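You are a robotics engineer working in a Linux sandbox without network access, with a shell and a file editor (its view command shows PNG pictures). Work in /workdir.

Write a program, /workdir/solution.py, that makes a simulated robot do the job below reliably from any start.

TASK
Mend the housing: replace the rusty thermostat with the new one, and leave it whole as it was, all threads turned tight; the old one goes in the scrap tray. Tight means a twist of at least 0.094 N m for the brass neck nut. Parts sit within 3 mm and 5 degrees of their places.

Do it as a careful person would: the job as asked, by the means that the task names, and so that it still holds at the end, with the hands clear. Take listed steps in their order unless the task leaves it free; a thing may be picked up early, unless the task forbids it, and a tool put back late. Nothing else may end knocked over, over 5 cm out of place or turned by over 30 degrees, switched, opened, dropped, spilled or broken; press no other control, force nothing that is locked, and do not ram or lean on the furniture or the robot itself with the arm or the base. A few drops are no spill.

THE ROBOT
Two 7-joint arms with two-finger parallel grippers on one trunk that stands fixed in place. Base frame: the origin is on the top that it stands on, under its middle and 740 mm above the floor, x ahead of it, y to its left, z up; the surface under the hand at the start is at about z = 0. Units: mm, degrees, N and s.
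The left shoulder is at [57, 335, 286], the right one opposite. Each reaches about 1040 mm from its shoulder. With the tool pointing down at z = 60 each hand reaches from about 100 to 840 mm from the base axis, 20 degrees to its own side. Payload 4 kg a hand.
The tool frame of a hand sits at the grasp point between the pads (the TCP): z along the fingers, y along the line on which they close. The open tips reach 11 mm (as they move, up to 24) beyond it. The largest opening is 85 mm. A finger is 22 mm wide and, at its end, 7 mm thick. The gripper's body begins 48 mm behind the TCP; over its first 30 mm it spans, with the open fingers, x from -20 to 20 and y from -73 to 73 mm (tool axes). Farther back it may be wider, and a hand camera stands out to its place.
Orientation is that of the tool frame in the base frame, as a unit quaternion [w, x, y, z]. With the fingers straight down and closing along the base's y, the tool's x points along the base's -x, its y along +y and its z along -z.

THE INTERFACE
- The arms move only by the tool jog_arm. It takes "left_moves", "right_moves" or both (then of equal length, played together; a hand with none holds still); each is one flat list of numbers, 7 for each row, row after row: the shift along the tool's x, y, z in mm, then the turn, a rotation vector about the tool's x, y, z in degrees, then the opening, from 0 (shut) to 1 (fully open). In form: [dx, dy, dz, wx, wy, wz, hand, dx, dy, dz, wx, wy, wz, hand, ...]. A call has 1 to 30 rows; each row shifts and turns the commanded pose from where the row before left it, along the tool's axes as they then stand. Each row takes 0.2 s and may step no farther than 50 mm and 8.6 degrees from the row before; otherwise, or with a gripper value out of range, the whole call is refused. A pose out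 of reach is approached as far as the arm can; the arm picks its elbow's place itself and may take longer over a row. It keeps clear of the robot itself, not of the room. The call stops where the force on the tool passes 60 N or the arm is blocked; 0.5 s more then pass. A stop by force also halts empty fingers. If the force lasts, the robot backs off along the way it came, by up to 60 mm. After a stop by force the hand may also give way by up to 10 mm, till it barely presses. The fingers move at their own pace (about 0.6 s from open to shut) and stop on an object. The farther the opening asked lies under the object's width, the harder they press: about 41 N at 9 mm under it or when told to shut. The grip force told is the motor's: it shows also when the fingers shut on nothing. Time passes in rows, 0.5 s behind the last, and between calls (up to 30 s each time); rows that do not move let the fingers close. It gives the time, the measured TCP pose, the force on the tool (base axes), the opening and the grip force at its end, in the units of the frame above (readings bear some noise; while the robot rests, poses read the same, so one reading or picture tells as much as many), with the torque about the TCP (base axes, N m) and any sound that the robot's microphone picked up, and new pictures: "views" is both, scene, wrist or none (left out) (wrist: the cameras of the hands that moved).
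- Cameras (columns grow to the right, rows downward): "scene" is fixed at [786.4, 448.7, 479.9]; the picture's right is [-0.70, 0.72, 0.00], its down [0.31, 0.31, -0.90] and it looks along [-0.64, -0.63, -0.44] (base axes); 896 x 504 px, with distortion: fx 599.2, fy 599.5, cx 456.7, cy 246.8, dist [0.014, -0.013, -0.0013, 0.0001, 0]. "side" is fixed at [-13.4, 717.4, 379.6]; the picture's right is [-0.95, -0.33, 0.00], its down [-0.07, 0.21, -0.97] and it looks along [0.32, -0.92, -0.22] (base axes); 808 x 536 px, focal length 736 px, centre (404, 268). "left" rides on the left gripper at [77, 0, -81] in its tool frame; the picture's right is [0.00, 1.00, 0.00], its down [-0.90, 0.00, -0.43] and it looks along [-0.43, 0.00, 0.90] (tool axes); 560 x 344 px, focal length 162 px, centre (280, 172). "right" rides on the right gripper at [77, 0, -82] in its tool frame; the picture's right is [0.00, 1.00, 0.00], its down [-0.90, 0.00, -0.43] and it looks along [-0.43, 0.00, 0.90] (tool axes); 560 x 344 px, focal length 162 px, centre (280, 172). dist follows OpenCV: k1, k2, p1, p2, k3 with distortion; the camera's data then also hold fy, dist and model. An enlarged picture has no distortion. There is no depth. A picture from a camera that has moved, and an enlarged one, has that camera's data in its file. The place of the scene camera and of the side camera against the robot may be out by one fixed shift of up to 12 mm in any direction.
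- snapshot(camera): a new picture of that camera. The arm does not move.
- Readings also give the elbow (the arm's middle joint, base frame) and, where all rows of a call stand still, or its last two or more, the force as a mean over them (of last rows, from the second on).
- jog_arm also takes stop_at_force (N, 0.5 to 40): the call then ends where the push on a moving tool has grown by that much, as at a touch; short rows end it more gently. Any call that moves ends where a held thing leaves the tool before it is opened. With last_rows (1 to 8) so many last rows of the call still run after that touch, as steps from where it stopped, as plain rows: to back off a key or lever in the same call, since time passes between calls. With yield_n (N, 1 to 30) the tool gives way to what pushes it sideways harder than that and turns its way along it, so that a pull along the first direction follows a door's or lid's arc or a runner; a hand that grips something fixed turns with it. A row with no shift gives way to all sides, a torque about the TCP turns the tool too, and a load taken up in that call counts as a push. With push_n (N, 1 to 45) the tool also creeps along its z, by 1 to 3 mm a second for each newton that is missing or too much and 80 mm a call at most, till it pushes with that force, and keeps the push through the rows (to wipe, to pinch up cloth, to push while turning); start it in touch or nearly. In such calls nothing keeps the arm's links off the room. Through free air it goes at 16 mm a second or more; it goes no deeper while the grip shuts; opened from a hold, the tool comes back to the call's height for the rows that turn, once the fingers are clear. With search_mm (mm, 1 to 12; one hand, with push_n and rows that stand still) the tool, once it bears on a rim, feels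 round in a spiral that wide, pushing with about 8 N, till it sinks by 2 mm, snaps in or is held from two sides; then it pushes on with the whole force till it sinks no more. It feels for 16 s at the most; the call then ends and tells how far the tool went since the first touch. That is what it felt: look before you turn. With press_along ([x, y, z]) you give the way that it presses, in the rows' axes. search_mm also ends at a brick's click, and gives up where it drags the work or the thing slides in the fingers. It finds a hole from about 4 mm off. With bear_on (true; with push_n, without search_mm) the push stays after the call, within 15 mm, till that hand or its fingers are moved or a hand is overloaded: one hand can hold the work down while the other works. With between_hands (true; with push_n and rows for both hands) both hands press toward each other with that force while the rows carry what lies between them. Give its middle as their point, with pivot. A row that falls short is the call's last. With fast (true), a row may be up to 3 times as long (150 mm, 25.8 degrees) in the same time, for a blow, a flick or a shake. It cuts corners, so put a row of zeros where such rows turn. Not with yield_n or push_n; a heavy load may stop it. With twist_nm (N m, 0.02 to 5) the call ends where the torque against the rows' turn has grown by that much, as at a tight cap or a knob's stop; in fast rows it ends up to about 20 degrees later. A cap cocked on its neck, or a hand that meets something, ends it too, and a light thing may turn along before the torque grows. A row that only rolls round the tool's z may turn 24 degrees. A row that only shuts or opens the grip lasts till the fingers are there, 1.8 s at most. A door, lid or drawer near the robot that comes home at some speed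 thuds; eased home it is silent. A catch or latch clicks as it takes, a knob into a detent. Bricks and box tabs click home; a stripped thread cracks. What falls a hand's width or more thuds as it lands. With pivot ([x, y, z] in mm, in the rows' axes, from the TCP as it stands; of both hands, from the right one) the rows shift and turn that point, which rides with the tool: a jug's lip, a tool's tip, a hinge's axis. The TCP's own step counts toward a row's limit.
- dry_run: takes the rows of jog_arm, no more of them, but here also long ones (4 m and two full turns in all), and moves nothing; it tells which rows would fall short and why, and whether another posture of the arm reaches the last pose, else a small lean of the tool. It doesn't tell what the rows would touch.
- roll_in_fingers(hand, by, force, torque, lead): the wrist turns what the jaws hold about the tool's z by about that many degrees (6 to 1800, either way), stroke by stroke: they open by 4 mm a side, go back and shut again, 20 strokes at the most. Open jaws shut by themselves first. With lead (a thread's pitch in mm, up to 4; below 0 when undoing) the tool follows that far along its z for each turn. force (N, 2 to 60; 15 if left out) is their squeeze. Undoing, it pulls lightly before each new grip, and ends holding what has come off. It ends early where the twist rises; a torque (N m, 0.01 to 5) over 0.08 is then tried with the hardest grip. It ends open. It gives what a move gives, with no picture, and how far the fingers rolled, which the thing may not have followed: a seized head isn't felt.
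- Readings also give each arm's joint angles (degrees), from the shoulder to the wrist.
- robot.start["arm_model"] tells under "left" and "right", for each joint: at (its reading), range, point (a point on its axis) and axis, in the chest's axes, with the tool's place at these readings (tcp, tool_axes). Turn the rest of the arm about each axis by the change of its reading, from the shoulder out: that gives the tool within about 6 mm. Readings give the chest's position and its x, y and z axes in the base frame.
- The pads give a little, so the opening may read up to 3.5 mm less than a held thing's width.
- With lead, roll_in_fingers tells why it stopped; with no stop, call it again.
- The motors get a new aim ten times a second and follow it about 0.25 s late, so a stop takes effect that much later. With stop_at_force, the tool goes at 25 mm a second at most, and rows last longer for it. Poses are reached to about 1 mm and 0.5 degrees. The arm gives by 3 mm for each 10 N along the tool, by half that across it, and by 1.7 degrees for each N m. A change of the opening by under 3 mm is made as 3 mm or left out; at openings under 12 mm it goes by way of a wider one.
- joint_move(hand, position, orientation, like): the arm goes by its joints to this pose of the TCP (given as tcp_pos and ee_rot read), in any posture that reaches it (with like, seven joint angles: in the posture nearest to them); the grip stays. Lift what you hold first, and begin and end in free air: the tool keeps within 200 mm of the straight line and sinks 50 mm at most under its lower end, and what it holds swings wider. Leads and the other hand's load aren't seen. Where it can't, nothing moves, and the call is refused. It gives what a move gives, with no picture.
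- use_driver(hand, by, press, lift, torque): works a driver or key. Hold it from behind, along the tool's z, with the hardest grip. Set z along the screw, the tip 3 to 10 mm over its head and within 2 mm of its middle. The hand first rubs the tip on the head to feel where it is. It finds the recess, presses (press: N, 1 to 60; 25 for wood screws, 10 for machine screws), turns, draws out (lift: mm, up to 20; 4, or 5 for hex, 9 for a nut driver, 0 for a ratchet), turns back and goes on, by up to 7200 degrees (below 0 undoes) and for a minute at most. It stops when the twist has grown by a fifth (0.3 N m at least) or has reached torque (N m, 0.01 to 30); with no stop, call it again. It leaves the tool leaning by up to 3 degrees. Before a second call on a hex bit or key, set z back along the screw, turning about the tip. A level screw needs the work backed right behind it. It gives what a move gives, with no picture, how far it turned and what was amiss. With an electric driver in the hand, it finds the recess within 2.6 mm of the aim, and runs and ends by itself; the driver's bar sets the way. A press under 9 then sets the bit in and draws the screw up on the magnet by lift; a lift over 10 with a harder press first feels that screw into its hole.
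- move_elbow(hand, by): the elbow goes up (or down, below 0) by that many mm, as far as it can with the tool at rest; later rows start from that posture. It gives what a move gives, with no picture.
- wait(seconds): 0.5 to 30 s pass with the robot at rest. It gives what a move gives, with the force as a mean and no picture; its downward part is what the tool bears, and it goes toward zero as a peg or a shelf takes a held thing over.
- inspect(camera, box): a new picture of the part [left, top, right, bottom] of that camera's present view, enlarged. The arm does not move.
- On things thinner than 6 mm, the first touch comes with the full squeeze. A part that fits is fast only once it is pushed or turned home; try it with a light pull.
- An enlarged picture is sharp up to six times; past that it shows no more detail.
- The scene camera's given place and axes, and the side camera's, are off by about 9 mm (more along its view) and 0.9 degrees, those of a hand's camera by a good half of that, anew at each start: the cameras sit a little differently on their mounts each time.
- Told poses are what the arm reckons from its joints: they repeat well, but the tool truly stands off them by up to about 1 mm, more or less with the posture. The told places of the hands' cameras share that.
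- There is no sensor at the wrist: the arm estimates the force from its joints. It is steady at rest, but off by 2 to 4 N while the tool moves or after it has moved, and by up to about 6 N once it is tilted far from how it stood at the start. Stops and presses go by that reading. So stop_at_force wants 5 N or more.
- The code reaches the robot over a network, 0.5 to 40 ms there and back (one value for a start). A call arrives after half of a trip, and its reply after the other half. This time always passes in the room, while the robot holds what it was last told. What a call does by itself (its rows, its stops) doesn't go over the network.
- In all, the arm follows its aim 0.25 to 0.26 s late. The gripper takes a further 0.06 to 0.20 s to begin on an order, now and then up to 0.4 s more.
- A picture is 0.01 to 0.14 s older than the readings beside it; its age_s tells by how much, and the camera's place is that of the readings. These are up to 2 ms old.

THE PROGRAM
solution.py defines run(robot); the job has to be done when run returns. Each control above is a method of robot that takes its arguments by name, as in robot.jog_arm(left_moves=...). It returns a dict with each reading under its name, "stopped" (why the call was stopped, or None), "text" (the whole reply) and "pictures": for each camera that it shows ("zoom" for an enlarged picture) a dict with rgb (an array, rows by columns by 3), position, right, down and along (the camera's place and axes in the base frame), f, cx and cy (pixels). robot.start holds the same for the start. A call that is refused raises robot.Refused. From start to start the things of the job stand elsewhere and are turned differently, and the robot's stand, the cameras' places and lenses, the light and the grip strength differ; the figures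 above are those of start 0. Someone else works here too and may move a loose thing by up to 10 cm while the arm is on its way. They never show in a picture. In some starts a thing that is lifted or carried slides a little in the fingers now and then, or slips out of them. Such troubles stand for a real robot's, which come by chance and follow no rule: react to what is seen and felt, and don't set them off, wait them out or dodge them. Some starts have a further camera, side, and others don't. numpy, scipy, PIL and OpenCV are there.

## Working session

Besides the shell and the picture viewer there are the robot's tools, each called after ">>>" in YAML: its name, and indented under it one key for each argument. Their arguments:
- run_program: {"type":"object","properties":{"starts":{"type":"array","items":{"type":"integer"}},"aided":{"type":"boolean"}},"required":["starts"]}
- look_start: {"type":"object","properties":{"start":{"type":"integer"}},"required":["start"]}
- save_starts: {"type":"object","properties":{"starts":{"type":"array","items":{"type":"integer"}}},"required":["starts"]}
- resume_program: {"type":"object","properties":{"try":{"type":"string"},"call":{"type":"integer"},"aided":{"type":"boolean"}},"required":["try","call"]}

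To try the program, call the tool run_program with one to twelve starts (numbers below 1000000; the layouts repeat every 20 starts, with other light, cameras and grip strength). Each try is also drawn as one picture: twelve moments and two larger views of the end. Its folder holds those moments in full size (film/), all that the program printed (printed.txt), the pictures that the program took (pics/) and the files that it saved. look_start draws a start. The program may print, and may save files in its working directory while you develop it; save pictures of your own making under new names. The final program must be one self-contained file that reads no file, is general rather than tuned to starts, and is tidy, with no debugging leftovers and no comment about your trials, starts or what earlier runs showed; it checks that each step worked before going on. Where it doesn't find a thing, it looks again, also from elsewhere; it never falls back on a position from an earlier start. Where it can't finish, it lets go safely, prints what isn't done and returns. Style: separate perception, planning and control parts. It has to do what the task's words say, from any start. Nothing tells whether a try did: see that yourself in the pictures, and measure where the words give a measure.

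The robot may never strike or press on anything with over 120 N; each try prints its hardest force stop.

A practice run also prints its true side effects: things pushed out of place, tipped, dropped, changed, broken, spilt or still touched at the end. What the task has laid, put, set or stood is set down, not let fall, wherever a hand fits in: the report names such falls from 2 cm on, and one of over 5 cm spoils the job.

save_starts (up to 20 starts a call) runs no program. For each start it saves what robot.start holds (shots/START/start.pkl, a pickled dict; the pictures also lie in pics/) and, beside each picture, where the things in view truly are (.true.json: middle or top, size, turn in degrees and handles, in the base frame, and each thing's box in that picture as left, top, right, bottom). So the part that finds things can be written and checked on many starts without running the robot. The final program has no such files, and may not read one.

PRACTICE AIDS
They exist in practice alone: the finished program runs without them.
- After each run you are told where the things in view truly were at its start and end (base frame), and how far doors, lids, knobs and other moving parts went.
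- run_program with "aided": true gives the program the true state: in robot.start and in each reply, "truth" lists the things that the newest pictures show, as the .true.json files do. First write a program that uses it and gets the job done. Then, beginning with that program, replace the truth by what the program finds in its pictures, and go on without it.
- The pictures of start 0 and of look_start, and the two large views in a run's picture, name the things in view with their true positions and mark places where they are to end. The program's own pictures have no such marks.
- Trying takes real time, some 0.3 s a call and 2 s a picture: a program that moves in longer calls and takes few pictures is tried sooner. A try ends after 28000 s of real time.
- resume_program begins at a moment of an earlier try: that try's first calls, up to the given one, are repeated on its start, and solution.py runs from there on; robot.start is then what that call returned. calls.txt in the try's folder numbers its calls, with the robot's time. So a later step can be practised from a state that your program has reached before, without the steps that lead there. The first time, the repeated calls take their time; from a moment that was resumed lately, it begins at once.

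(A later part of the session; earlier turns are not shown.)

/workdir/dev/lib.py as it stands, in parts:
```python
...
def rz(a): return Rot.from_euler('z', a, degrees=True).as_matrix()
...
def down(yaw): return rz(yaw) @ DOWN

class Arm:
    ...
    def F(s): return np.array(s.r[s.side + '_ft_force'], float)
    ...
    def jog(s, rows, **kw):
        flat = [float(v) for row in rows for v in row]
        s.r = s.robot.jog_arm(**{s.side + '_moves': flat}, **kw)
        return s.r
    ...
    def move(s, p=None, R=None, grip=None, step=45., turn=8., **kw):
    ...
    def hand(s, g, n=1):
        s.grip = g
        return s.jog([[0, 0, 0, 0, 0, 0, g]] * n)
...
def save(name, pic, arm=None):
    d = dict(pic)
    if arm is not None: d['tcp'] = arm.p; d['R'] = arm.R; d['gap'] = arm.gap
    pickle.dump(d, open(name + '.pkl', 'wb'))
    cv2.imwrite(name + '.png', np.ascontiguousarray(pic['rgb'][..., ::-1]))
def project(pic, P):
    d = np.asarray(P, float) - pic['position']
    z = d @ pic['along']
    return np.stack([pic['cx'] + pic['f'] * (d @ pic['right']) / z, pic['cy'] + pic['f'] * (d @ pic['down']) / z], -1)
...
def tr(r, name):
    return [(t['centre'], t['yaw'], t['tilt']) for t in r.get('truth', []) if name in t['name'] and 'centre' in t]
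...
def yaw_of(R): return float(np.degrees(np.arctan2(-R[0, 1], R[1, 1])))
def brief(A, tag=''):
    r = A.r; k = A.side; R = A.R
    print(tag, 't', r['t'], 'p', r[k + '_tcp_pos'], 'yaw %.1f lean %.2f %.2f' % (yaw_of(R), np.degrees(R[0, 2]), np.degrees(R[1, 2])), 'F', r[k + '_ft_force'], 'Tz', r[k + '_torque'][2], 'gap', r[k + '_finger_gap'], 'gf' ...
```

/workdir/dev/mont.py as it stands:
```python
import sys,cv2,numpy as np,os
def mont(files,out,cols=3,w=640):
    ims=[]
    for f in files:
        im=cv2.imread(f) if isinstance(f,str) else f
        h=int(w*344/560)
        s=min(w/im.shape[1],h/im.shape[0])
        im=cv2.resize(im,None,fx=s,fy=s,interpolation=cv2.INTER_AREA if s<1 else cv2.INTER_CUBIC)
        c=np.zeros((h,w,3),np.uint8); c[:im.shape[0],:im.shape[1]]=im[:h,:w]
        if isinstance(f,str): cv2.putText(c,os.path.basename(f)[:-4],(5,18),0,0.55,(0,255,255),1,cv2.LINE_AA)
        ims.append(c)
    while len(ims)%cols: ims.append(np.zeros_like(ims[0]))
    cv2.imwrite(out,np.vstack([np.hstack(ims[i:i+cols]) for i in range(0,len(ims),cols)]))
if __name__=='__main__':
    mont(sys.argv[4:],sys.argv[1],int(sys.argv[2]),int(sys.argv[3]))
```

>>> resume_program:
  try: "006_start0"
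  call: 83
  aided: true

```text
start 0: the program ran to its end; ended at 261 s after 21 calls; force stops 0; side effects: wt nut1 is still touched; picture: runs/007_start0/film.png
truly, at the start (base frame, mm): new thermostat middle [397.0, 87.0, 35.0], turned -8.0 degrees; outlet neck middle [218.0, 20.0, 107.0], turned -90.0 degrees; brass neck nut middle [217.0, 75.0, 81.0], turned -90.0 degrees; brass neck nut middle [217.0, -35.0, 81.0], turned -90.0 degrees; scrap tray top [340.0, -185.0, 16.0], turned -90.0 degrees; thermostat leaflet middle [550.0, 20.0, 133.0], turned -90.0 degrees; scrap tray middle [340.0, -185.0, 26.0], turned -90.0 degrees; water housing middle [217.0, 20.0, 49.0], turned -90.0 degrees; thermostat job board middle [290.0, 20.0, 20.0], turned -90.0 degrees
truly, at the end (base frame, mm): new thermostat middle [397.0, 87.0, 35.0], turned -8.0 degrees; outlet neck middle [218.0, 20.0, 107.0], turned -90.0 degrees; brass neck nut middle [217.0, 75.0, 82.0], turned 149.0 degrees; brass neck nut middle [217.0, -35.0, 81.0], turned -90.0 degrees; scrap tray top [340.0, -185.0, 16.0], turned -90.0 degrees; water housing middle [217.0, 20.0, 49.0], turned -90.0 degrees; thermostat job board middle [290.0, 20.0, 20.0], turned -90.0 degrees; scrap tray middle [340.0, -185.0, 26.0], turned -90.0 degrees; thermostat leaflet middle [550.0, 20.0, 133.0], turned -90.0 degrees
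start t 167.1 p [216.8, 74.7, 108.9] yaw -38.4 lean -0.18 0.18 F [0.5, 0.0, -0.5] Tz -0.05 gap 12.8 gf 41.0 j1 69.6 j7 74.4  
first t 168.4 p [217.0, 74.8, 108.8] yaw -98.9 lean -0.07 0.09 F [2.3, -1.3, -0.1] Tz -0.15 gap 12.8 gf 40.5 j1 98.7 j7 44.2  
strokes t 176.9 p [216.9, 74.6, 107.3] yaw -98.5 lean -0.16 0.01 F [1.7, -0.4, -0.5] Tz 0.04 gap 12.8 gf 40.4 j1 98.6 j7 44.5  
    [([217.0, 75.0, 88.0], -68.0, 0), ([217.0, -35.0, 81.0], -90.0, 0)]
strokes t 185.7 p [217.0, 75.0, 107.3] yaw -98.5 lean -0.24 0.10 F [-0.5, -1.6, 2.9] Tz 0.06 gap 12.8 gf 40.7 j1 98.2 j7 44.4  
strokes t 194.6 p [217.0, 74.1, 105.9] yaw -98.9 lean -0.15 0.17 F [1.4, -0.2, 0.0] Tz 0.19 gap 12.8 gf 40.7 j1 98.5 j7 44.5  
strokes t 203.1 p [216.9, 74.9, 105.3] yaw -98.8 lean -0.06 0.25 F [0.3, -0.3, 0.9] Tz 0.05 gap 12.8 gf 41.2 j1 98.5 j7 44.5  
strokes t 211.9 p [217.0, 74.8, 104.6] yaw -98.8 lean -0.24 0.10 F [-0.1, -1.3, -0.2] Tz -0.02 gap 12.8 gf 41.0 j1 98.1 j7 44.3  
    [([217.0, 75.0, 85.0], -68.0, 0), ([217.0, -35.0, 81.0], -90.0, 0)]
strokes t 220.7 p [216.8, 74.4, 103.4] yaw -98.8 lean -0.24 0.10 F [0.9, -0.4, -0.3] Tz -0.04 gap 12.8 gf 40.9 j1 98.1 j7 44.5  
strokes t 229.4 p [216.9, 74.7, 102.0] yaw -98.7 lean -0.22 0.26 F [0.0, -1.6, -0.5] Tz -0.01 gap 13.1 gf 40.7 j1 98.1 j7 45.1  
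strokes t 237.9 p [216.8, 74.4, 101.5] yaw -98.7 lean -0.30 0.35 F [0.2, -1.7, -1.0] Tz -0.04 gap 13.1 gf 41.1 j1 98.1 j7 45.3  
strokes t 246.3 p [217.1, 75.2, 101.4] yaw -98.5 lean -0.06 0.25 F [-2.0, -1.5, 1.8] Tz -0.03 gap 12.8 gf 40.7 j1 97.9 j7 44.9  
    [([217.0, 75.0, 83.0], -68.0, 0), ([217.0, -35.0, 81.0], -90.0, 0)]
single t 250.8 p [217.1, 75.0, 100.9] yaw -98.6 lean -0.15 0.17 F [-0.2, 0.2, 0.1] Tz 0.06 gap 12.8 gf 40.8 j1 80.6 j7 25.9  
single t 256.3 p [217.0, 74.9, 99.9] yaw -98.6 lean -0.07 0.09 F [0.7, 1.6, 0.5] Tz 0.05 gap 12.8 gf 40.8 j1 62.3 j7 6.3  
single t 261.0 p [216.7, 74.5, 101.3] yaw -60.5 lean 0.06 0.10 F [1.0, -0.9, -0.2] Tz 0.0 gap 12.8 gf 40.7 j1 39.8 j7 17.7 stopped in row 3 (right hand): the torque grew by the amount asked; the commanded pose is now the measured one 
    [([217.0, 75.0, 82.0], 149.0, 0), ([217.0, -35.0, 81.0], -90.0, 0)]
```

```bash
cd /workdir; cd $(ls -d runs/* | tail -1); pwd; cat printed.txt | head -8; tail -3 calls.txt
```

```text
/workdir/runs/007_start0
start t 167.1 p [216.8, 74.7, 108.9] yaw -38.4 lean -0.18 0.18 F [0.5, 0.0, -0.5] Tz -0.05 gap 12.8 gf 41.0 j1 69.6 j7 74.4  
first t 168.4 p [217.0, 74.8, 108.8] yaw -98.9 lean -0.07 0.09 F [2.3, -1.3, -0.1] Tz -0.15 gap 12.8 gf 40.5 j1 98.7 j7 44.2  
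strokes t 176.9 p [216.9, 74.6, 107.3] yaw -98.5 lean -0.16 0.01 F [1.7, -0.4, -0.5] Tz 0.04 gap 12.8 gf 40.4 j1 98.6 j7 44.5  
    [([217.0, 75.0, 88.0], -68.0, 0), ([217.0, -35.0, 81.0], -90.0, 0)]
strokes t 185.7 p [217.0, 75.0, 107.3] yaw -98.5 lean -0.24 0.10 F [-0.5, -1.6, 2.9] Tz 0.06 gap 12.8 gf 40.7 j1 98.2 j7 44.4  
strokes t 194.6 p [217.0, 74.1, 105.9] yaw -98.9 lean -0.15 0.17 F [1.4, -0.2, 0.0] Tz 0.19 gap 12.8 gf 40.7 j1 98.5 j7 44.5  
strokes t 203.1 p [216.9, 74.9, 105.3] yaw -98.8 lean -0.06 0.25 F [0.3, -0.3, 0.9] Tz 0.05 gap 12.8 gf 41.2 j1 98.5 j7 44.5  
strokes t 211.9 p [217.0, 74.8, 104.6] yaw -98.8 lean -0.24 0.10 F [-0.1, -1.3, -0.2] Tz -0.02 gap 12.8 gf 41.0 j1 98.1 j7 44.3  
102 259.7 s jog_arm
103 261.0 s jog_arm
104 261.0 s inspect
```

```bash
cd /workdir; cat > dev/e7.py <<'EOF'
def run(robot):
    R = Arm(robot, 'right'); R.r = robot.wait(seconds=0.5); R.grip = 0; brief(R, 'start')
    def look(name):
        r = R.robot.inspect(camera='right', box=[234, 190, 326, 247]); save(name, r['pictures']['zoom']); print('   ', tr(r, 'nut'), tr(r, 'housing'))
    for i in range(8):
        R.jog([[0,0,0,0,0,-2,0]], twist_nm=5); brief(R, 'back')
    look('a')
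    for i in range(24):
        R.jog([[0,0,0,0,0,2,0]], twist_nm=5); brief(R, 'fwd')
        if i % 6 == 5: look(f'b{i}')
        if 'crack' in R.r['text']: print(R.r['text'])
EOF
cat dev/lib.py dev/e7.py > solution.py
```

```text
(no output)
```

>>> resume_program:
  try: "007_start0"
  call: 104
  aided: true

```text
start 0: the program ran to its end; ended at 286 s after 38 calls; force stops 0; side effects: wt nut1 is still touched; picture: runs/008_start0/film.png
truly, at the start (base frame, mm): new thermostat middle [397.0, 87.0, 35.0], turned -8.0 degrees; outlet neck middle [218.0, 20.0, 107.0], turned -90.0 degrees; brass neck nut middle [217.0, 75.0, 81.0], turned -90.0 degrees; brass neck nut middle [217.0, -35.0, 81.0], turned -90.0 degrees; scrap tray top [340.0, -185.0, 16.0], turned -90.0 degrees; thermostat leaflet middle [550.0, 20.0, 133.0], turned -90.0 degrees; scrap tray middle [340.0, -185.0, 26.0], turned -90.0 degrees; water housing middle [217.0, 20.0, 49.0], turned -90.0 degrees; thermostat job board middle [290.0, 20.0, 20.0], turned -90.0 degrees
truly, at the end (base frame, mm): new thermostat middle [397.0, 87.0, 35.0], turned -8.0 degrees; outlet neck middle [218.0, 20.0, 107.0], turned -90.0 degrees; brass neck nut middle [217.0, 75.0, 82.0], turned 118.0 degrees; brass neck nut middle [217.0, -35.0, 81.0], turned -90.0 degrees; scrap tray top [340.0, -185.0, 16.0], turned -90.0 degrees; water housing middle [217.0, 20.0, 49.0], turned -90.0 degrees; thermostat job board middle [290.0, 20.0, 20.0], turned -90.0 degrees; scrap tray middle [340.0, -185.0, 26.0], turned -90.0 degrees; thermostat leaflet middle [550.0, 20.0, 133.0], turned -90.0 degrees
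101.2] yaw -58.1 lean 0.06 0.10 F [-0.5, -1.3, 0.4] Tz 0.1 gap 12.8 gf 41.2 j1 39.6 j7 19.9  
fwd t 274.1 p [216.9, 74.6, 101.2] yaw -60.0 lean 0.16 0.04 F [-0.6, -0.4, 0.9] Tz 0.04 gap 12.8 gf 40.6 j1 39.9 j7 18.4  
fwd t 274.9 p [216.9, 74.6, 101.2] yaw -62.2 lean 0.06 0.10 F [-1.2, 0.1, 0.3] Tz -0.01 gap 12.8 gf 41.0 j1 40.2 j7 16.6  
fwd t 275.6 p [216.9, 74.6, 101.2] yaw -64.1 lean 0.16 0.04 F [-1.4, -0.3, 0.1] Tz 0.01 gap 12.8 gf 40.9 j1 40.5 j7 15.1  
fwd t 276.4 p [216.9, 74.6, 101.2] yaw -66.1 lean 0.06 0.10 F [-1.2, -0.2, -0.2] Tz -0.07 gap 12.8 gf 41.2 j1 40.8 j7 13.4  
fwd t 277.1 p [216.9, 74.6, 101.2] yaw -68.2 lean 0.16 0.03 F [-0.3, 0.4, -0.1] Tz 0.13 gap 12.8 gf 41.2 j1 41.2 j7 11.7  
    [([217.0, 75.0, 82.0], 142.0, 0), ([217.0, -35.0, 81.0], -90.0, 0)] [([217.0, 20.0, 49.0], -90.0, 0)]
fwd t 277.9 p [216.9, 74.6, 101.2] yaw -70.2 lean 0.16 0.03 F [-0.5, 0.1, -0.4] Tz -0.16 gap 12.8 gf 40.6 j1 41.5 j7 10.2  
fwd t 278.7 p [216.9, 74.6, 101.2] yaw -72.2 lean 0.16 0.03 F [-0.3, -0.4, 0.1] Tz -0.1 gap 12.8 gf 40.7 j1 41.8 j7 8.6  
fwd t 279.4 p [216.9, 74.6, 101.2] yaw -74.0 lean 0.07 0.09 F [-0.7, -0.8, -0.2] Tz 0.02 gap 12.8 gf 41.1 j1 42.1 j7 7.1  
fwd t 280.1 p [216.9, 74.6, 101.2] yaw -76.4 lean 0.16 0.02 F [-0.6, -0.2, -1.3] Tz 0.06 gap 12.8 gf 40.6 j1 42.5 j7 5.3  
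fwd t 280.9 p [216.9, 74.6, 101.2] yaw -78.1 lean 0.16 0.02 F [0.4, -0.2, -1.2] Tz -0.02 gap 12.8 gf 41.2 j1 42.8 j7 3.8  
fwd t 281.6 p [216.9, 74.6, 101.2] yaw -80.3 lean 0.16 0.01 F [0.7, -0.5, 0.0] Tz 0.1 gap 12.8 gf 40.8 j1 43.1 j7 2.1  
    [([217.0, 75.0, 82.0], 130.0, 0), ([217.0, -35.0, 81.0], -90.0, 0)] [([217.0, 20.0, 49.0], -90.0, 0)]
fwd t 282.4 p [216.9, 74.6, 101.2] yaw -82.1 lean 0.08 0.09 F [0.4, 0.2, -0.2] Tz 0.14 gap 12.8 gf 40.9 j1 43.4 j7 0.7  
fwd t 283.2 p [216.9, 74.6, 101.2] yaw -84.1 lean 0.16 0.01 F [0.5, 0.4, -0.7] Tz -0.06 gap 12.8 gf 40.4 j1 43.7 j7 -0.9  
fwd t 283.9 p [216.9, 74.6, 101.1] yaw -86.3 lean 0.16 0.01 F [-0.2, 0.7, -0.1] Tz 0.09 gap 12.8 gf 40.7 j1 44.1 j7 -2.6  
fwd t 284.7 p [216.9, 74.6, 101.1] yaw -88.1 lean 0.16 0.00 F [-1.0, 1.3, -0.1] Tz 0.06 gap 12.8 gf 41.3 j1 44.4 j7 -4.1  
fwd t 285.4 p [216.8, 74.6, 101.1] yaw -90.3 lean 0.16 -0.00 F [-0.1, 1.2, 0.8] Tz -0.07 gap 12.8 gf 41.5 j1 44.8 j7 -5.8  
fwd t 286.2 p [216.8, 74.6, 101.1] yaw -92.1 lean 0.16 -0.00 F [0.0, 1.4, 0.6] Tz 0.07 gap 12.8 gf 40.7 j1 45.1 j7 -7.3  
    [([217.0, 75.0, 82.0], 118.0, 0), ([217.0, -35.0, 81.0], -90.0, 0)] [([217.0, 20.0, 49.0], -90.0, 0)]
```

```bash
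cd /workdir; cd $(ls -d runs/* | tail -1); pwd; cat printed.txt | head -14; tail -3 calls.txt
```

```text
/workdir/runs/008_start0
start t 262.1 p [216.9, 74.6, 101.2] yaw -60.4 lean 0.06 0.10 F [0.7, -0.5, -0.2] Tz 0.01 gap 12.8 gf 41.0 j1 39.8 j7 17.7  
back t 262.8 p [217.0, 74.6, 101.2] yaw -58.2 lean 0.06 0.10 F [-0.6, 0.0, -0.5] Tz 0.0 gap 12.8 gf 40.8 j1 39.5 j7 19.6  
back t 263.6 p [217.0, 74.6, 101.3] yaw -56.5 lean 0.05 0.10 F [-0.8, 0.5, 0.0] Tz 0.0 gap 12.8 gf 41.0 j1 39.2 j7 21.0  
back t 264.3 p [217.0, 74.6, 101.3] yaw -54.2 lean 0.05 0.10 F [-0.3, 0.2, 0.4] Tz 0.12 gap 12.8 gf 40.7 j1 38.9 j7 22.9  
back t 265.1 p [217.0, 74.6, 101.3] yaw -52.3 lean 0.05 0.10 F [-0.3, -0.1, 0.2] Tz 0.15 gap 12.8 gf 40.6 j1 38.7 j7 24.4  
back t 265.8 p [217.0, 74.6, 101.3] yaw -50.4 lean 0.05 0.10 F [-0.4, -0.1, 0.9] Tz -0.08 gap 12.8 gf 40.9 j1 38.4 j7 26.0  
back t 266.6 p [217.0, 74.6, 101.3] yaw -48.1 lean 0.05 0.10 F [-0.6, -1.1, 0.2] Tz -0.1 gap 12.8 gf 40.9 j1 38.1 j7 27.9  
back t 267.3 p [217.0, 74.6, 101.3] yaw -46.3 lean 0.05 0.11 F [0.0, -0.6, -0.3] Tz 0.08 gap 12.8 gf 40.8 j1 37.9 j7 29.4  
back t 268.1 p [217.0, 74.7, 101.3] yaw -44.3 lean 0.04 0.11 F [-0.3, -0.5, 0.0] Tz 0.2 gap 12.8 gf 40.7 j1 37.6 j7 31.1  
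    [([217.0, 75.0, 83.0], 166.0, 0), ([217.0, -35.0, 81.0], -90.0, 0)] [([217.0, 20.0, 49.0], -90.0, 0)]
fwd t 268.9 p [217.0, 74.6, 101.3] yaw -46.2 lean 0.04 0.11 F [-0.1, -0.8, -0.3] Tz -0.01 gap 12.8 gf 40.7 j1 37.9 j7 29.5  
fwd t 269.6 p [217.0, 74.6, 101.3] yaw -48.2 lean 0.05 0.10 F [-0.5, -0.5, 0.0] Tz -0.06 gap 12.8 gf 40.5 j1 38.2 j7 28.0  
fwd t 270.4 p [217.0, 74.6, 101.3] yaw -50.3 lean 0.05 0.10 F [-0.6, 0.0, -0.3] Tz -0.07 gap 12.8 gf 40.7 j1 38.5 j7 26.2  
fwd t 271.1 p [217.0, 74.6, 101.3] yaw -52.1 lean 0.05 0.10 F [-0.4, -0.4, 0.0] Tz -0.15 gap 12.8 gf 40.9 j1 38.8 j7 24.7  
140 285.4 s jog_arm
141 286.2 s jog_arm
142 286.2 s inspect
```

```bash
cd /workdir; cat > dev/e8.py <<'EOF'
def run(robot):
    R = Arm(robot, 'right'); R.r = robot.wait(seconds=0.5); R.grip = 0; brief(R, 'start'); print(list(R.r))
    def look(name):
        r = R.robot.inspect(camera='right', box=[234, 190, 326, 247]); save(name, r['pictures']['zoom']); print('   ', tr(r, 'nut')[0], tr(r, 'housing'))
    o = 0.26
    R.jog([[0,0,0,0,0,19,0]]*2); brief(R, 'fin')
    for i in range(7):
        R.hand(o); R.move([217, 74.7, 101.2], down(-38.5), turn=20); brief(R, 'back')
        R.r = robot.roll_in_fingers(hand='right', by=60, force=30, torque=0.2, lead=1.25); brief(R, 'roll'); print('   ', R.r['fingers rolled'], R.r['strokes'])
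        if R.r['stopped']: break
    look('a')
    R.hand(0); brief(R, 'shut')
    def tq():
        v = []
        for i in range(5):
            R.r = robot.wait(seconds=0.5); v.append(R.r['right_torque'][2])
        return np.round(v, 2), round(np.mean(v), 2)
    print(tq())
    for i in range(10):
        R.jog([[0,0,0,0,0,1.5,0]]); brief(R, 'fwd'); 
        if 'crack' in R.r['text']: print(R.r['text'])
        if i % 3 == 0: look(f'b{i}')
EOF
cat dev/lib.py dev/e8.py > solution.py
```

```text
(no output)
```

>>> resume_program:
  try: "007_start0"
  call: 104
  aided: true

```text
start 0: the program ran to its end; ended at 326 s after 38 calls; force stops 0; side effects: wt nut1 is still touched; picture: runs/009_start0/film.png
truly, at the start (base frame, mm): new thermostat middle [397.0, 87.0, 35.0], turned -8.0 degrees; outlet neck middle [218.0, 20.0, 107.0], turned -90.0 degrees; brass neck nut middle [217.0, 75.0, 81.0], turned -90.0 degrees; brass neck nut middle [217.0, -35.0, 81.0], turned -90.0 degrees; scrap tray top [340.0, -185.0, 16.0], turned -90.0 degrees; thermostat leaflet middle [550.0, 20.0, 133.0], turned -90.0 degrees; scrap tray middle [340.0, -185.0, 26.0], turned -90.0 degrees; water housing middle [217.0, 20.0, 49.0], turned -90.0 degrees; thermostat job board middle [290.0, 20.0, 20.0], turned -90.0 degrees
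truly, at the end (base frame, mm): new thermostat middle [397.0, 87.0, 35.0], turned -8.0 degrees; outlet neck middle [218.0, 20.0, 107.0], turned -90.0 degrees; brass neck nut middle [217.0, 75.0, 81.0], turned -146.0 degrees; brass neck nut middle [217.0, -35.0, 81.0], turned -90.0 degrees; scrap tray top [340.0, -185.0, 16.0], turned -90.0 degrees; water housing middle [217.0, 20.0, 49.0], turned -90.0 degrees; thermostat job board middle [290.0, 20.0, 20.0], turned -90.0 degrees; scrap tray middle [340.0, -185.0, 26.0], turned -90.0 degrees; thermostat leaflet middle [550.0, 20.0, 133.0], turned -90.0 degrees
p 23.0 gf 0.1 j1 37.5 j7 36.8  
roll t 289.1 p [217.1, 75.1, 101.0] yaw -98.4 lean -0.32 0.02 F [-0.8, -1.0, 0.3] Tz 0.11 gap 19.8 gf 0.1 j1 49.1 j7 -7.7  
    60.0 1
back t 291.5 p [216.9, 75.3, 101.5] yaw -38.2 lean 0.29 0.14 F [-0.6, -0.4, -0.5] Tz -0.12 gap 23.0 gf 0.0 j1 29.3 j7 23.0  
roll t 297.9 p [216.9, 75.1, 101.0] yaw -98.5 lean -0.01 -0.16 F [-1.3, 0.0, 0.1] Tz 0.09 gap 19.8 gf 0.2 j1 40.2 j7 -19.6  
    60.0 1
back t 300.6 p [217.1, 74.6, 101.2] yaw -38.2 lean 0.15 0.07 F [0.1, -0.2, -0.6] Tz 0.01 gap 23.0 gf 0.0 j1 32.1 j7 28.7  
roll t 312.4 p [217.3, 74.6, 100.9] yaw -49.0 lean 0.05 0.10 F [0.1, 0.4, -0.3] Tz 0.02 gap 19.8 gf 0.0 j1 33.4 j7 20.2 the twist at the wrist rose to the torque asked for 
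    2.0 2
    ([217.0, 75.0, 81.0], -140.0, 0) [([217.0, 20.0, 49.0], -90.0, 0)]
shut t 313.5 p [217.3, 74.6, 100.9] yaw -49.0 lean 0.05 0.10 F [-0.1, 0.9, -0.5] Tz -0.01 gap 13.1 gf 40.9 j1 33.4 j7 20.2  
(array([ 0.02,  0.08, -0.02,  0.06,  0.02]), np.float64(0.03))
fwd t 319.5 p [217.3, 74.6, 100.9] yaw -50.1 lean -0.10 0.05 F [0.2, 0.1, 0.1] Tz 0.14 gap 12.8 gf 41.4 j1 33.5 j7 19.4  
    ([217.0, 75.0, 82.0], -140.0, 0) [([217.0, 20.0, 49.0], -90.0, 0)]
fwd t 320.3 p [217.3, 74.6, 100.9] yaw -51.2 lean -0.10 0.05 F [-0.1, -0.7, -0.6] Tz 0.15 gap 13.1 gf 41.0 j1 33.6 j7 18.4  
fwd t 321.0 p [217.3, 74.6, 100.9] yaw -52.6 lean -0.10 0.05 F [-0.1, -0.2, 0.4] Tz 0.34 gap 13.1 gf 40.6 j1 33.8 j7 17.3  
fwd t 321.8 p [217.2, 74.6, 100.9] yaw -54.3 lean -0.10 0.05 F [1.3, 0.2, 0.5] Tz 0.28 gap 13.1 gf 40.7 j1 34.0 j7 15.9  
    ([217.0, 75.0, 81.0], -141.0, 0) [([217.0, 20.0, 49.0], -90.0, 0)]
fwd t 322.5 p [217.2, 74.6, 100.9] yaw -55.7 lean -0.10 0.05 F [1.9, 0.2, 0.5] Tz 0.43 gap 13.1 gf 40.9 j1 34.1 j7 14.8  
fwd t 323.3 p [217.2, 74.6, 100.9] yaw -57.0 lean -0.05 0.16 F [1.6, 0.1, 0.2] Tz 0.45 gap 13.1 gf 41.4 j1 34.3 j7 13.6  
fwd t 324.0 p [217.2, 74.6, 100.9] yaw -58.8 lean -0.10 0.06 F [0.9, -0.1, 0.7] Tz 0.4 gap 13.4 gf 40.5 j1 34.5 j7 12.2  
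    ([217.0, 75.0, 81.0], -145.0, 0) [([217.0, 20.0, 49.0], -90.0, 0)]
fwd t 324.8 p [217.2, 74.6, 100.9] yaw -60.1 lean -0.10 0.06 F [1.2, 0.2, 0.2] Tz 0.44 gap 13.4 gf 40.9 j1 34.6 j7 11.1  
fwd t 325.6 p [217.2, 74.5, 100.9] yaw -61.8 lean -0.10 0.06 F [0.6, 0.1, 0.3] Tz 0.44 gap 13.4 gf 41.3 j1 34.8 j7 9.8  
fwd t 326.3 p [217.1, 74.6, 100.9] yaw -63.3 lean -0.10 0.06 F [0.4, 0.4, 0.8] Tz 0.54 gap 14.1 gf 40.9 j1 35.0 j7 8.5  
    ([217.0, 75.0, 81.0], -146.0, 0) [([217.0, 20.0, 49.0], -90.0, 0)]
```

```bash
cd /workdir; cd $(ls -d runs/* | tail -1); pwd; cat printed.txt | head -20 | cut -c1-330; tail -3 calls.txt
```

```text
/workdir/runs/009_start0
start t 262.1 p [216.7, 74.6, 101.3] yaw -60.4 lean 0.06 0.10 F [0.7, -0.5, -0.2] Tz 0.01 gap 12.8 gf 41.0 j1 39.8 j7 17.7  
['stopped', 'text', 't', 'left_tcp_pos', 'left_ee_rot', 'left_ft_force', 'left_mean force', 'left_torque', 'left_finger_gap', 'left_finger_force', 'left_joint angles', 'left_elbow', 'right_tcp_pos', 'right_ee_rot', 'right_ft_force', 'right_mean force', 'right_torque', 'right_finger_gap', 'right_finger_force', 'right_joint angles
fin t 263.1 p [216.6, 74.5, 101.2] yaw -98.6 lean 0.09 0.07 F [-0.4, 1.1, 1.6] Tz -0.02 gap 12.8 gf 41.0 j1 56.6 j7 -0.3  
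back t 265.2 p [217.6, 75.2, 101.4] yaw -38.3 lean 0.00 0.00 F [-0.8, 0.3, -1.0] Tz -0.03 gap 22.1 gf 0.1 j1 32.9 j7 30.1  
roll t 271.3 p [216.9, 74.6, 101.4] yaw -98.8 lean -0.09 -0.07 F [-0.4, 1.2, 0.5] Tz 0.01 gap 19.8 gf 0.1 j1 44.2 j7 -14.5  
    60.0 1
back t 274.0 p [217.4, 74.6, 101.2] yaw -38.2 lean 0.04 0.11 F [-1.2, 0.3, 0.6] Tz 0.12 gap 23.0 gf 0.0 j1 35.5 j7 34.3  
roll t 280.3 p [216.8, 74.2, 101.0] yaw -98.5 lean 0.17 0.15 F [0.8, 0.5, 0.7] Tz -0.13 gap 19.8 gf 0.0 j1 47.3 j7 -11.0  
    60.0 1
back t 283.0 p [217.4, 75.0, 101.6] yaw -38.4 lean 0.04 0.11 F [0.0, 0.3, 0.1] Tz 0.11 gap 23.0 gf 0.1 j1 37.5 j7 36.8  
roll t 289.1 p [217.1, 75.1, 101.0] yaw -98.4 lean -0.32 0.02 F [-0.8, -1.0, 0.3] Tz 0.11 gap 19.8 gf 0.1 j1 49.1 j7 -7.7  
    60.0 1
back t 291.5 p [216.9, 75.3, 101.5] yaw -38.2 lean 0.29 0.14 F [-0.6, -0.4, -0.5] Tz -0.12 gap 23.0 gf 0.0 j1 29.3 j7 23.0  
roll t 297.9 p [216.9, 75.1, 101.0] yaw -98.5 lean -0.01 -0.16 F [-1.3, 0.0, 0.1] Tz 0.09 gap 19.8 gf 0.2 j1 40.2 j7 -19.6  
    60.0 1
back t 300.6 p [217.1, 74.6, 101.2] yaw -38.2 lean 0.15 0.07 F [0.1, -0.2, -0.6] Tz 0.01 gap 23.0 gf 0.0 j1 32.1 j7 28.7  
roll t 312.4 p [217.3, 74.6, 100.9] yaw -49.0 lean 0.05 0.10 F [0.1, 0.4, -0.3] Tz 0.02 gap 19.8 gf 0.0 j1 33.4 j7 20.2 the twist at the wrist rose to the torque asked for 
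    2.0 2
    ([217.0, 75.0, 81.0], -140.0, 0) [([217.0, 20.0, 49.0], -90.0, 0)]
shut t 313.5 p [217.3, 74.6, 100.9] yaw -49.0 lean 0.05 0.10 F [-0.1, 0.9, -0.5] Tz -0.01 gap 13.1 gf 40.9 j1 33.4 j7 20.2  
140 325.6 s jog_arm
141 326.3 s jog_arm
142 326.4 s inspect
```

```bash
cd /workdir
cat > dev/lib2.py <<'EOF'
SHOULDER = {'left': np.array([57., 335.]), 'right': np.array([57., -335.])}
def wrap(a, c=0.): return (a - c + 180) % 360 - 180 + c
class Hand(Arm):
    def __init__(s, robot, side):
        super().__init__(robot, side); s.sync()
        if s.r[side + '_finger_force'] > 10: s.grip = 0
    def sync(s): s.cp, s.cR = s.p, s.R
    def neutral(s, p):
        d = np.asarray(p)[:2] - SHOULDER[s.side]
        az = np.degrees(np.arctan2(d[1], d[0]))
        return az - 180 if s.side == 'right' else az + 165
    def play(s, way, **kw):
        """way: list of (p, R, grip)"""
        while way:
            rows = []
            for p, R, g in way[:30]:
                d = np.round(s.cR.T @ (p - s.cp), 1); w = np.round(Rot.from_matrix(s.cR.T @ R).as_rotvec(degrees=True), 1)
                s.cp = s.cp + s.cR @ d; s.cR = s.cR @ Rot.from_rotvec(w, degrees=True).as_matrix(); s.grip = g
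                rows.append([*d, *w, g])
            s.jog(rows, **kw); way = way[30:]
            if s.r['stopped']: s.sync(); break
        return s.r
    def go(s, p=None, yaw=None, grip=None, lean=None, step=45., **kw):
        p = s.cp if p is None else np.array(p, float)
        y0 = wrap(yaw_of(s.cR), s.neutral(s.cp)); y1 = y0 if yaw is None else wrap(yaw, s.neutral(p))
        l0 = Rot.from_matrix(down(y0).T @ s.cR).as_rotvec(degrees=True); l1 = np.zeros(3) if lean is None else np.array(lean, float)
        n = int(max(1, np.ceil(np.linalg.norm(p - s.cp) / step), np.ceil((abs(y1 - y0) + np.linalg.norm(l1 - l0)) / 8.)))
        g = s.grip if grip is None else grip
        way = [(s.cp + (p - s.cp) * t, down(y0 + (y1 - y0) * t) @ Rot.from_rotvec(l0 + (l1 - l0) * t, degrees=True).as_matrix(), g) for t in np.arange(1, n + 1) / n]
        return s.play(way, **kw)
    def jaw(s, g): return s.play([(s.cp, s.cR, g)])
    def see(s, name, P=None, hw=46):
        if P is None:
            r = s.robot.snapshot(camera=s.side); pic = r['pictures'][s.side]
        else:
            Rm = s.R; cam = dict(position=s.p + Rm @ [77, 0, -81], right=Rm @ [0, 1, 0], down=Rm @ [-.903, 0, -.43], along=Rm @ [-.43, 0, .903], f=162.4, cx=280, cy=172)
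            u, v = project(cam, P); hh = hw * 344 / 560
            u = np.clip(u, hw, 560 - hw); v = np.clip(v, hh, 344 - hh)
            r = s.robot.inspect(camera=s.side, box=[int(u - hw), int(v - hh), int(u + hw), int(v + hh)]); pic = r['pictures']['zoom']
        pic = dict(pic); pic['truth'] = r.get('truth'); save(name, pic, s); s.last = r
        return r
def rolls(p, y0, y1, dz, g):
    n = int(np.ceil(abs(y1 - y0) / 21))
    return [(p + [0, 0, dz * t], down(y0 + (y1 - y0) * t), g) for t in np.arange(1, n + 1) / n]
EOF
cat > dev/e9.py <<'EOF'
def run(robot):
    L = Hand(robot, 'left'); Rh = Hand(robot, 'right')
    (c, hy, _), = tr(robot.start, 'water housing'); H = rz(hy); O = np.array([c[0], c[1], 0.])
    W = lambda x, y, z: O + H @ [x, y, z]
    Rh.go([250, -560, 400], yaw=-45)
    L.go(W(0, 0, 330), yaw=L.neutral(O) + 90, grip=0.3); brief(L, 'over')
    side = 1 if hy < -45 else -1
    k = 0
    for sgn in (1, -1):
        mid = hy + (68 if sgn > 0 else 112) - 90
        N = W(55 * sgn, 0, 0)
        opts = [wrap(mid + a, L.neutral(N)) for a in (0, 180)]
        mid = min(opts, key=lambda a: abs(a - L.neutral(N)))
        first = mid + wrap((hy - 90 - mid) * 6) / 6
        print('mid', mid, 'first', first, 'neutral', L.neutral(N))
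        L.go(N + [0, 0, 190], yaw=first, grip=0.3); L.go(N + [0, 0, 140]); brief(L, 'above')
        L.see(f'n{sgn}_above'); L.see(f'n{sgn}_abovez', N + [0, 0, 85])
        L.go(N + [0, 0, 101.5], step=10, stop_at_force=8); brief(L, 'down')
        L.jaw(0); brief(L, 'shut'); L.see(f'n{sgn}_held', N + [0, 0, 85])
        p = L.cp.copy(); o = 0.25; a, b = mid - 30, mid + 30
        L.play(rolls(p, first, b, 0, 0)); brief(L, 'first')
        for i in range(11):
            way = []
            for j in range(3):
                way += [(p, down(b), o)] + rolls(p, b, a, 0, o) + [(p, down(a), 0)] + rolls(p, a, b, 1.25 / 6, 0); p = p + [0, 0, 1.25 / 6]
            L.play(way)
            if i % 5 == 0 or L.r['stopped']: brief(L, 'strokes')
        for i in range(8):
            way = [(p, down(b), o)] + rolls(p, b, a, 0, o) + [(p, down(a), 0)] + rolls(p, a, b, 1.25 / 6, 0); p = p + [0, 0, 1.25 / 6]
            L.play(way); z0 = L.p[2]; f0 = L.F[2]
            L.play([(p + [0, 0, 3.5], down(b), 0)]); print('pull', 34 + i, round(L.p[2] - z0, 1), round(L.F[2] - f0, 1))
            if L.p[2] - z0 > 2: break
            L.play([(p, down(b), 0)])
        L.go(L.cp + [0, 0, 15]); L.see(f'n{sgn}_off', L.p - [0, 0, 25]); L.go(L.cp + [0, 0, 30])
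        L.go(W(130 * sgn, 0, 170)); 
        S = W(side * 135, -35 + 60 * k, 0); k += 1
        L.go(W(130 * sgn, 0, 200)); L.go(S + [0, 0, 200], yaw=hy - 90 + (0 if abs(wrap(hy - 90, L.neutral(S)) - L.neutral(S)) < 90 else 180)); L.go(S + [0, 0, 50]); brief(L, 'spot')
        L.go(S + [0, 0, 30], step=3, stop_at_force=5); brief(L, 'touch')
        L.jaw(0.3); L.go(S + [0, 0, 80]); L.see(f'n{sgn}_laid', S + [0, 0, 20]); print(tr(L.last, 'nut'))
        L.go(S + [0, 0, 200])
EOF
cat dev/lib.py dev/lib2.py dev/e9.py > solution.py
```

```text
(no output)
```

>>> run_program:
  starts: [0,5]
  aided: true

```text
start 0: the program ran to its end; ended at 278 s after 81 calls; force stops 0; side effects: none; picture: runs/010_start0/film.png
truly, at the start (base frame, mm): new thermostat middle [397.0, 87.0, 35.0], turned -8.0 degrees; outlet neck middle [218.0, 20.0, 107.0], turned -90.0 degrees; brass neck nut middle [217.0, 75.0, 81.0], turned -90.0 degrees; brass neck nut middle [217.0, -35.0, 81.0], turned -90.0 degrees; scrap tray top [340.0, -185.0, 16.0], turned -90.0 degrees; thermostat leaflet middle [550.0, 20.0, 133.0], turned -90.0 degrees; scrap tray middle [340.0, -185.0, 26.0], turned -90.0 degrees; water housing middle [217.0, 20.0, 49.0], turned -90.0 degrees; thermostat job board middle [290.0, 20.0, 20.0], turned -90.0 degrees
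truly, at the end (base frame, mm): new thermostat middle [397.0, 87.0, 35.0], turned -8.0 degrees; outlet neck middle [218.0, 20.0, 107.0], turned -90.0 degrees; brass neck nut middle [242.0, -117.0, 19.0], turned -30.0 degrees; brass neck nut middle [182.0, -115.0, 19.0], turned 30.0 degrees; scrap tray top [340.0, -185.0, 16.0], turned -90.0 degrees; scrap tray middle [340.0, -185.0, 26.0], turned -90.0 degrees; water housing middle [217.0, 20.0, 49.0], turned -90.0 degrees; thermostat job board middle [290.0, 20.0, 20.0], turned -90.0 degrees; thermostat leaflet middle [550.0, 20.0, 133.0], turned -90.0 degrees
100.6] yaw 98.0 lean -0.26 0.23 F [-1.8, 2.5, 2.4] Tz 0.15 gap 12.8 gf 40.7 j1 39.9 j7 -13.4  
strokes t 34.3 p [216.3, -34.4, 100.9] yaw 98.1 lean -0.35 0.30 F [-1.2, 2.8, -0.1] Tz 0.11 gap 12.8 gf 40.8 j1 40.1 j7 -13.1  
strokes t 78.2 p [216.4, -34.9, 103.9] yaw 97.7 lean -0.09 0.08 F [-0.5, -0.1, -0.5] Tz 0.19 gap 12.8 gf 40.5 j1 40.8 j7 -11.9  
strokes t 121.1 p [216.2, -34.8, 108.4] yaw 98.2 lean 0.00 -0.00 F [0.6, 0.7, 0.1] Tz -0.04 gap 12.8 gf 40.6 j1 41.3 j7 -11.1  
pull 34 0.1 -7.6
pull 35 0.0 -10.0
pull 36 2.8 0.4
spot t 143.0 p [181.1, -114.1, 49.3] yaw -179.9 lean -0.23 -0.11 F [1.6, 1.1, 2.5] Tz 0.05 gap 12.8 gf 40.8 j1 65.2 j7 -87.2  
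touch t 144.9 p [181.5, -114.0, 37.8] yaw -179.9 lean -0.23 -0.00 F [0.8, 0.5, 2.2] Tz 0.04 gap 12.8 gf 41.2 j1 65.6 j7 -87.4 stopped in row 7 (left hand): the force on the tool changed by as much as was asked; the commanded pose now lies on the row's line, as far along as the tool got 
[([217.0, 75.0, 81.0], -90.0, 0), ([182.0, -115.0, 19.0], 30.0, 0)]
mid 112.00000000000001 first 120.00000000000001 neutral 106.6075022462489
above t 151.0 p [217.4, 74.2, 140.2] yaw 120.1 lean 0.06 0.10 F [0.7, -0.7, -0.1] Tz 0.0 gap 25.3 gf 0.0 j1 33.0 j7 -13.3  
down t 153.2 p [217.3, 74.3, 101.9] yaw 120.1 lean 0.06 0.10 F [0.8, 0.7, 2.3] Tz 0.06 gap 25.3 gf 0.1 j1 36.9 j7 -18.6  
shut t 154.3 p [217.0, 74.1, 101.9] yaw 119.7 lean -0.10 0.06 F [0.3, -0.2, 1.4] Tz 0.14 gap 12.8 gf 41.0 j1 36.7 j7 -18.1  
first t 155.4 p [217.4, 74.6, 101.9] yaw 141.9 lean 0.15 0.07 F [0.0, 1.7, 3.3] Tz -0.14 gap 12.8 gf 41.0 j1 41.9 j7 -35.8  
strokes t 164.2 p [217.6, 74.4, 102.2] yaw 141.9 lean 0.15 0.07 F [1.7, -0.2, 1.0] Tz 0.04 gap 12.8 gf 40.6 j1 41.3 j7 -36.2  
strokes t 207.1 p [216.9, 74.7, 105.0] yaw 142.1 lean 0.15 0.07 F [-0.8, 2.5, 1.2] Tz -0.16 gap 12.8 gf 40.2 j1 40.7 j7 -36.6  
strokes t 251.7 p [217.3, 74.7, 108.1] yaw 141.8 lean 0.15 0.07 F [-0.2, 0.5, 0.4] Tz -0.03 gap 12.8 gf 40.7 j1 40.0 j7 -35.8  
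pull 34 0.0 -8.3
pull 35 0.0 -8.5
pull 36 2.8 -2.7
spot t 272.9 p [242.0, -116.3, 50.0] yaw -180.0 lean 0.23 0.00 F [0.5, -0.5, 0.7] Tz -0.2 gap 12.8 gf 40.8 j1 63.5 j7 -74.0  
touch t 274.6 p [242.7, -115.6, 39.3] yaw -180.0 lean 0.23 0.00 F [0.4, 0.9, 1.9] Tz 0.15 gap 12.8 gf 40.7 j1 63.5 j7 -74.0 stopped in row 6 (left hand): the force on the tool changed by as much as was asked; the commanded pose now lies on the row's line, as far along as the tool got 
[([242.0, -117.0, 19.0], -30.0, 0), ([182.0, -115.0, 19.0], 30.0, 0)]

start 5: the program ran to its end; ended at 287 s after 81 calls; force stops 0; side effects: none; picture: runs/010_start5/film.png
truly, at the start (base frame, mm): new thermostat middle [457.0, 110.0, 35.0], turned 35.0 degrees; outlet neck middle [530.0, -32.0, 107.0], turned 0.0 degrees; brass neck nut middle [475.0, -33.0, 81.0], turned 0.0 degrees; brass neck nut middle [585.0, -33.0, 81.0], turned 0.0 degrees; scrap tray top [735.0, 90.0, 16.0], turned 0.0 degrees; thermostat leaflet middle [493.0, 306.0, 133.0], turned 0.0 degrees; thermostat job board middle [530.0, 40.0, 20.0], turned 0.0 degrees; water housing middle [530.0, -33.0, 49.0], turned 0.0 degrees
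truly, at the end (base frame, mm): new thermostat middle [457.0, 110.0, 35.0], turned 35.0 degrees; outlet neck middle [530.0, -32.0, 107.0], turned 0.0 degrees; brass neck nut middle [396.0, -8.0, 19.0], turned -120.0 degrees; brass neck nut middle [394.0, -69.0, 19.0], turned -60.0 degrees; scrap tray top [735.0, 90.0, 16.0], turned 0.0 degrees; water housing middle [530.0, -33.0, 49.0], turned 0.0 degrees; thermostat job board middle [530.0, 40.0, 20.0], turned 0.0 degrees; thermostat leaflet middle [493.0, 306.0, 133.0], turned 0.0 degrees; scrap tray middle [735.0, 90.0, 26.0], turned 0.0 degrees
-171.9 lean -0.21 -0.24 F [-1.2, -1.3, -0.2] Tz 0.13 gap 12.7 gf 26.6 j1 34.4 j7 -42.5  
strokes t 34.8 p [584.9, -33.0, 101.5] yaw -171.9 lean -0.11 -0.12 F [-0.7, -1.2, -0.4] Tz 0.08 gap 12.7 gf 27.1 j1 34.3 j7 -42.8  
strokes t 80.6 p [584.3, -33.2, 104.7] yaw -172.1 lean 0.00 0.00 F [-2.2, -1.0, -1.2] Tz 0.02 gap 13.3 gf 26.7 j1 34.8 j7 -42.2  
strokes t 126.6 p [584.6, -33.1, 108.0] yaw -171.9 lean -0.20 -0.36 F [-3.5, -2.0, -1.2] Tz 0.17 gap 12.7 gf 26.8 j1 35.0 j7 -41.7  
pull 34 0.0 -5.8
pull 35 0.0 -3.7
pull 36 3.2 0.7
spot t 149.9 p [394.9, -67.8, 49.4] yaw 90.1 lean 0.16 0.16 F [-0.2, -0.7, -1.3] Tz 0.08 gap 12.7 gf 27.0 j1 42.0 j7 29.2  
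touch t 151.8 p [394.4, -67.3, 37.3] yaw 90.1 lean 0.16 0.16 F [-1.0, -1.1, -1.2] Tz 0.13 gap 12.7 gf 26.5 j1 42.2 j7 28.9 stopped in row 7 (left hand): the force on the tool changed by as much as was asked; the commanded pose now lies on the row's line, as far along as the tool got 
[([475.0, -33.0, 81.0], 0.0, 0), ([395.0, -69.0, 19.0], -60.0, 0)]
mid 202.0 first 210.0 neutral 123.63986523072698
above t 159.2 p [475.8, -32.8, 138.8] yaw -150.1 lean -0.19 -0.17 F [-1.4, -0.5, -0.8] Tz 0.12 gap 25.1 gf 0.1 j1 47.6 j7 -63.8  
down t 161.3 p [475.5, -33.1, 100.5] yaw -150.1 lean -0.19 -0.17 F [0.0, -1.1, -0.4] Tz 0.15 gap 25.1 gf 0.1 j1 47.4 j7 -63.2  
shut t 162.5 p [475.5, -32.9, 100.7] yaw -150.1 lean -0.19 -0.17 F [-0.8, -0.1, 0.7] Tz 0.16 gap 12.7 gf 27.3 j1 47.4 j7 -63.2  
first t 163.5 p [475.6, -32.9, 100.8] yaw -128.2 lean -0.21 -0.36 F [-0.9, -0.9, 0.3] Tz 0.2 gap 13.3 gf 26.4 j1 50.4 j7 -81.6  
strokes t 172.4 p [476.0, -32.3, 101.6] yaw -127.8 lean -0.10 -0.05 F [0.3, 0.5, -1.1] Tz -0.01 gap 13.3 gf 26.9 j1 51.2 j7 -81.4  
strokes t 215.5 p [475.9, -32.7, 104.7] yaw -127.5 lean -0.15 -0.20 F [-1.1, 0.7, -0.8] Tz 0.03 gap 13.3 gf 26.9 j1 51.2 j7 -81.6  
strokes t 260.3 p [475.7, -32.9, 108.2] yaw -127.7 lean -0.16 -0.20 F [0.5, -0.8, -0.9] Tz 0.06 gap 12.7 gf 26.9 j1 51.2 j7 -81.5  
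pull 34 0.0 -7.4
pull 35 0.0 -6.8
pull 36 3.4 -1.4
spot t 282.5 p [395.9, -8.8, 50.1] yaw 90.1 lean 0.00 -0.16 F [-0.4, -1.9, -0.6] Tz 0.06 gap 12.7 gf 26.6 j1 37.4 j7 34.3  
touch t 284.3 p [395.2, -8.1, 38.3] yaw 90.1 lean -0.08 -0.08 F [-0.4, -0.7, 0.4] Tz 0.07 gap 12.7 gf 26.8 j1 37.6 j7 34.0 stopped in row 6 (left hand): the force on the tool changed by as much as was asked; the commanded pose now lies on the row's line, as far along as the tool got 
[([396.0, -8.0, 19.0], -120.0, 0), ([394.0, -69.0, 19.0], -60.0, 0)]
```

```bash
cd /workdir; ls -d runs/* | tail -2; ls -l --time-style=full-iso runs/01*/film.png runs/01*/n1_above.png
```

```text
runs/010_start0
runs/010_start5
-rw-r--r-- 1 agent agent 1449147 1970-01-01 00:00:00.000000000 +0000 runs/010_start0/film.png
-rw-r--r-- 1 agent agent  272765 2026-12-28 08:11:00.625457000 +0000 runs/010_start0/n1_above.png
-rw-r--r-- 1 agent agent 1560545 1970-01-01 00:00:00.000000000 +0000 runs/010_start5/film.png
-rw-r--r-- 1 agent agent  310239 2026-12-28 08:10:58.921456938 +0000 runs/010_start5/n1_above.png
```

```bash
cd /workdir
cat > dev/e10.py <<'EOF'
def run(robot):
    L = Hand(robot, 'left'); Rh = Hand(robot, 'right')
    (c, hy, _), = tr(robot.start, 'water housing'); H = rz(hy); O = np.array([c[0], c[1], 0.])
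    W = lambda x, y, z: O + H @ [x, y, z]
    Rh.go([250, -560, 400], yaw=-45)
    L.go([440, 60, 400], yaw=0); L.see('survey')
    (T, ty, tt), = tr(L.last, 'new thermostat'); T = np.array(T)
    n = L.neutral(O)
    L.go(W(0, 0, 330), yaw=n - 120); L.go(W(0, 0, 180))
    for i, a in enumerate((-120, -60, 0, 60, 120)):
        L.go(yaw=n + a); L.see(f'h{i}', W(0, 0, 40), 110)
    for sgn in (1, -1):
        N = W(55 * sgn, 0, 0)
        L.go(W(0, 0, 190), yaw=hy + (-22 if sgn > 0 else 22) + (180 if abs(wrap(hy - n)) > 90 else 0), grip=0.3)
        L.go(N + [0, 0, 190]); L.go(N + [0, 0, 135]); L.see(f'n{sgn}', N + [0, 0, 88]); L.go(N + [0, 0, 190])
    side = 1 if hy < -45 else -1
    S = W(side * 170, -10, 0)
    L.go(S + [0, 0, 200], yaw=hy - 90 + (0 if abs(wrap(hy - 90 - L.neutral(S))) < 90 else 180)); L.go(S + [0, 0, 120])
    for g in (0.15, 0.3, 0.6, 1.0):
        L.jaw(g); L.see(f'f{int(g*100)}', L.p + L.R @ [0, 0, 0], 50 if g < 0.5 else 75 if g < 0.9 else 105)
    L.see('fwide')
    L.go(S + [0, 0, 220], grip=0.45)
    for i, a in enumerate((-50, 0, 50)):
        L.go([T[0], T[1], 220], yaw=hy - 90 + a)
        if i == 0: L.see('twide'); L.see('tfar', T)
        L.go([T[0], T[1], 125]); L.see(f't{i}', T)
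    L.go([T[0], T[1], 220])
EOF
cat dev/lib.py dev/lib2.py dev/e10.py > solution.py
```

```text
(no output)
```

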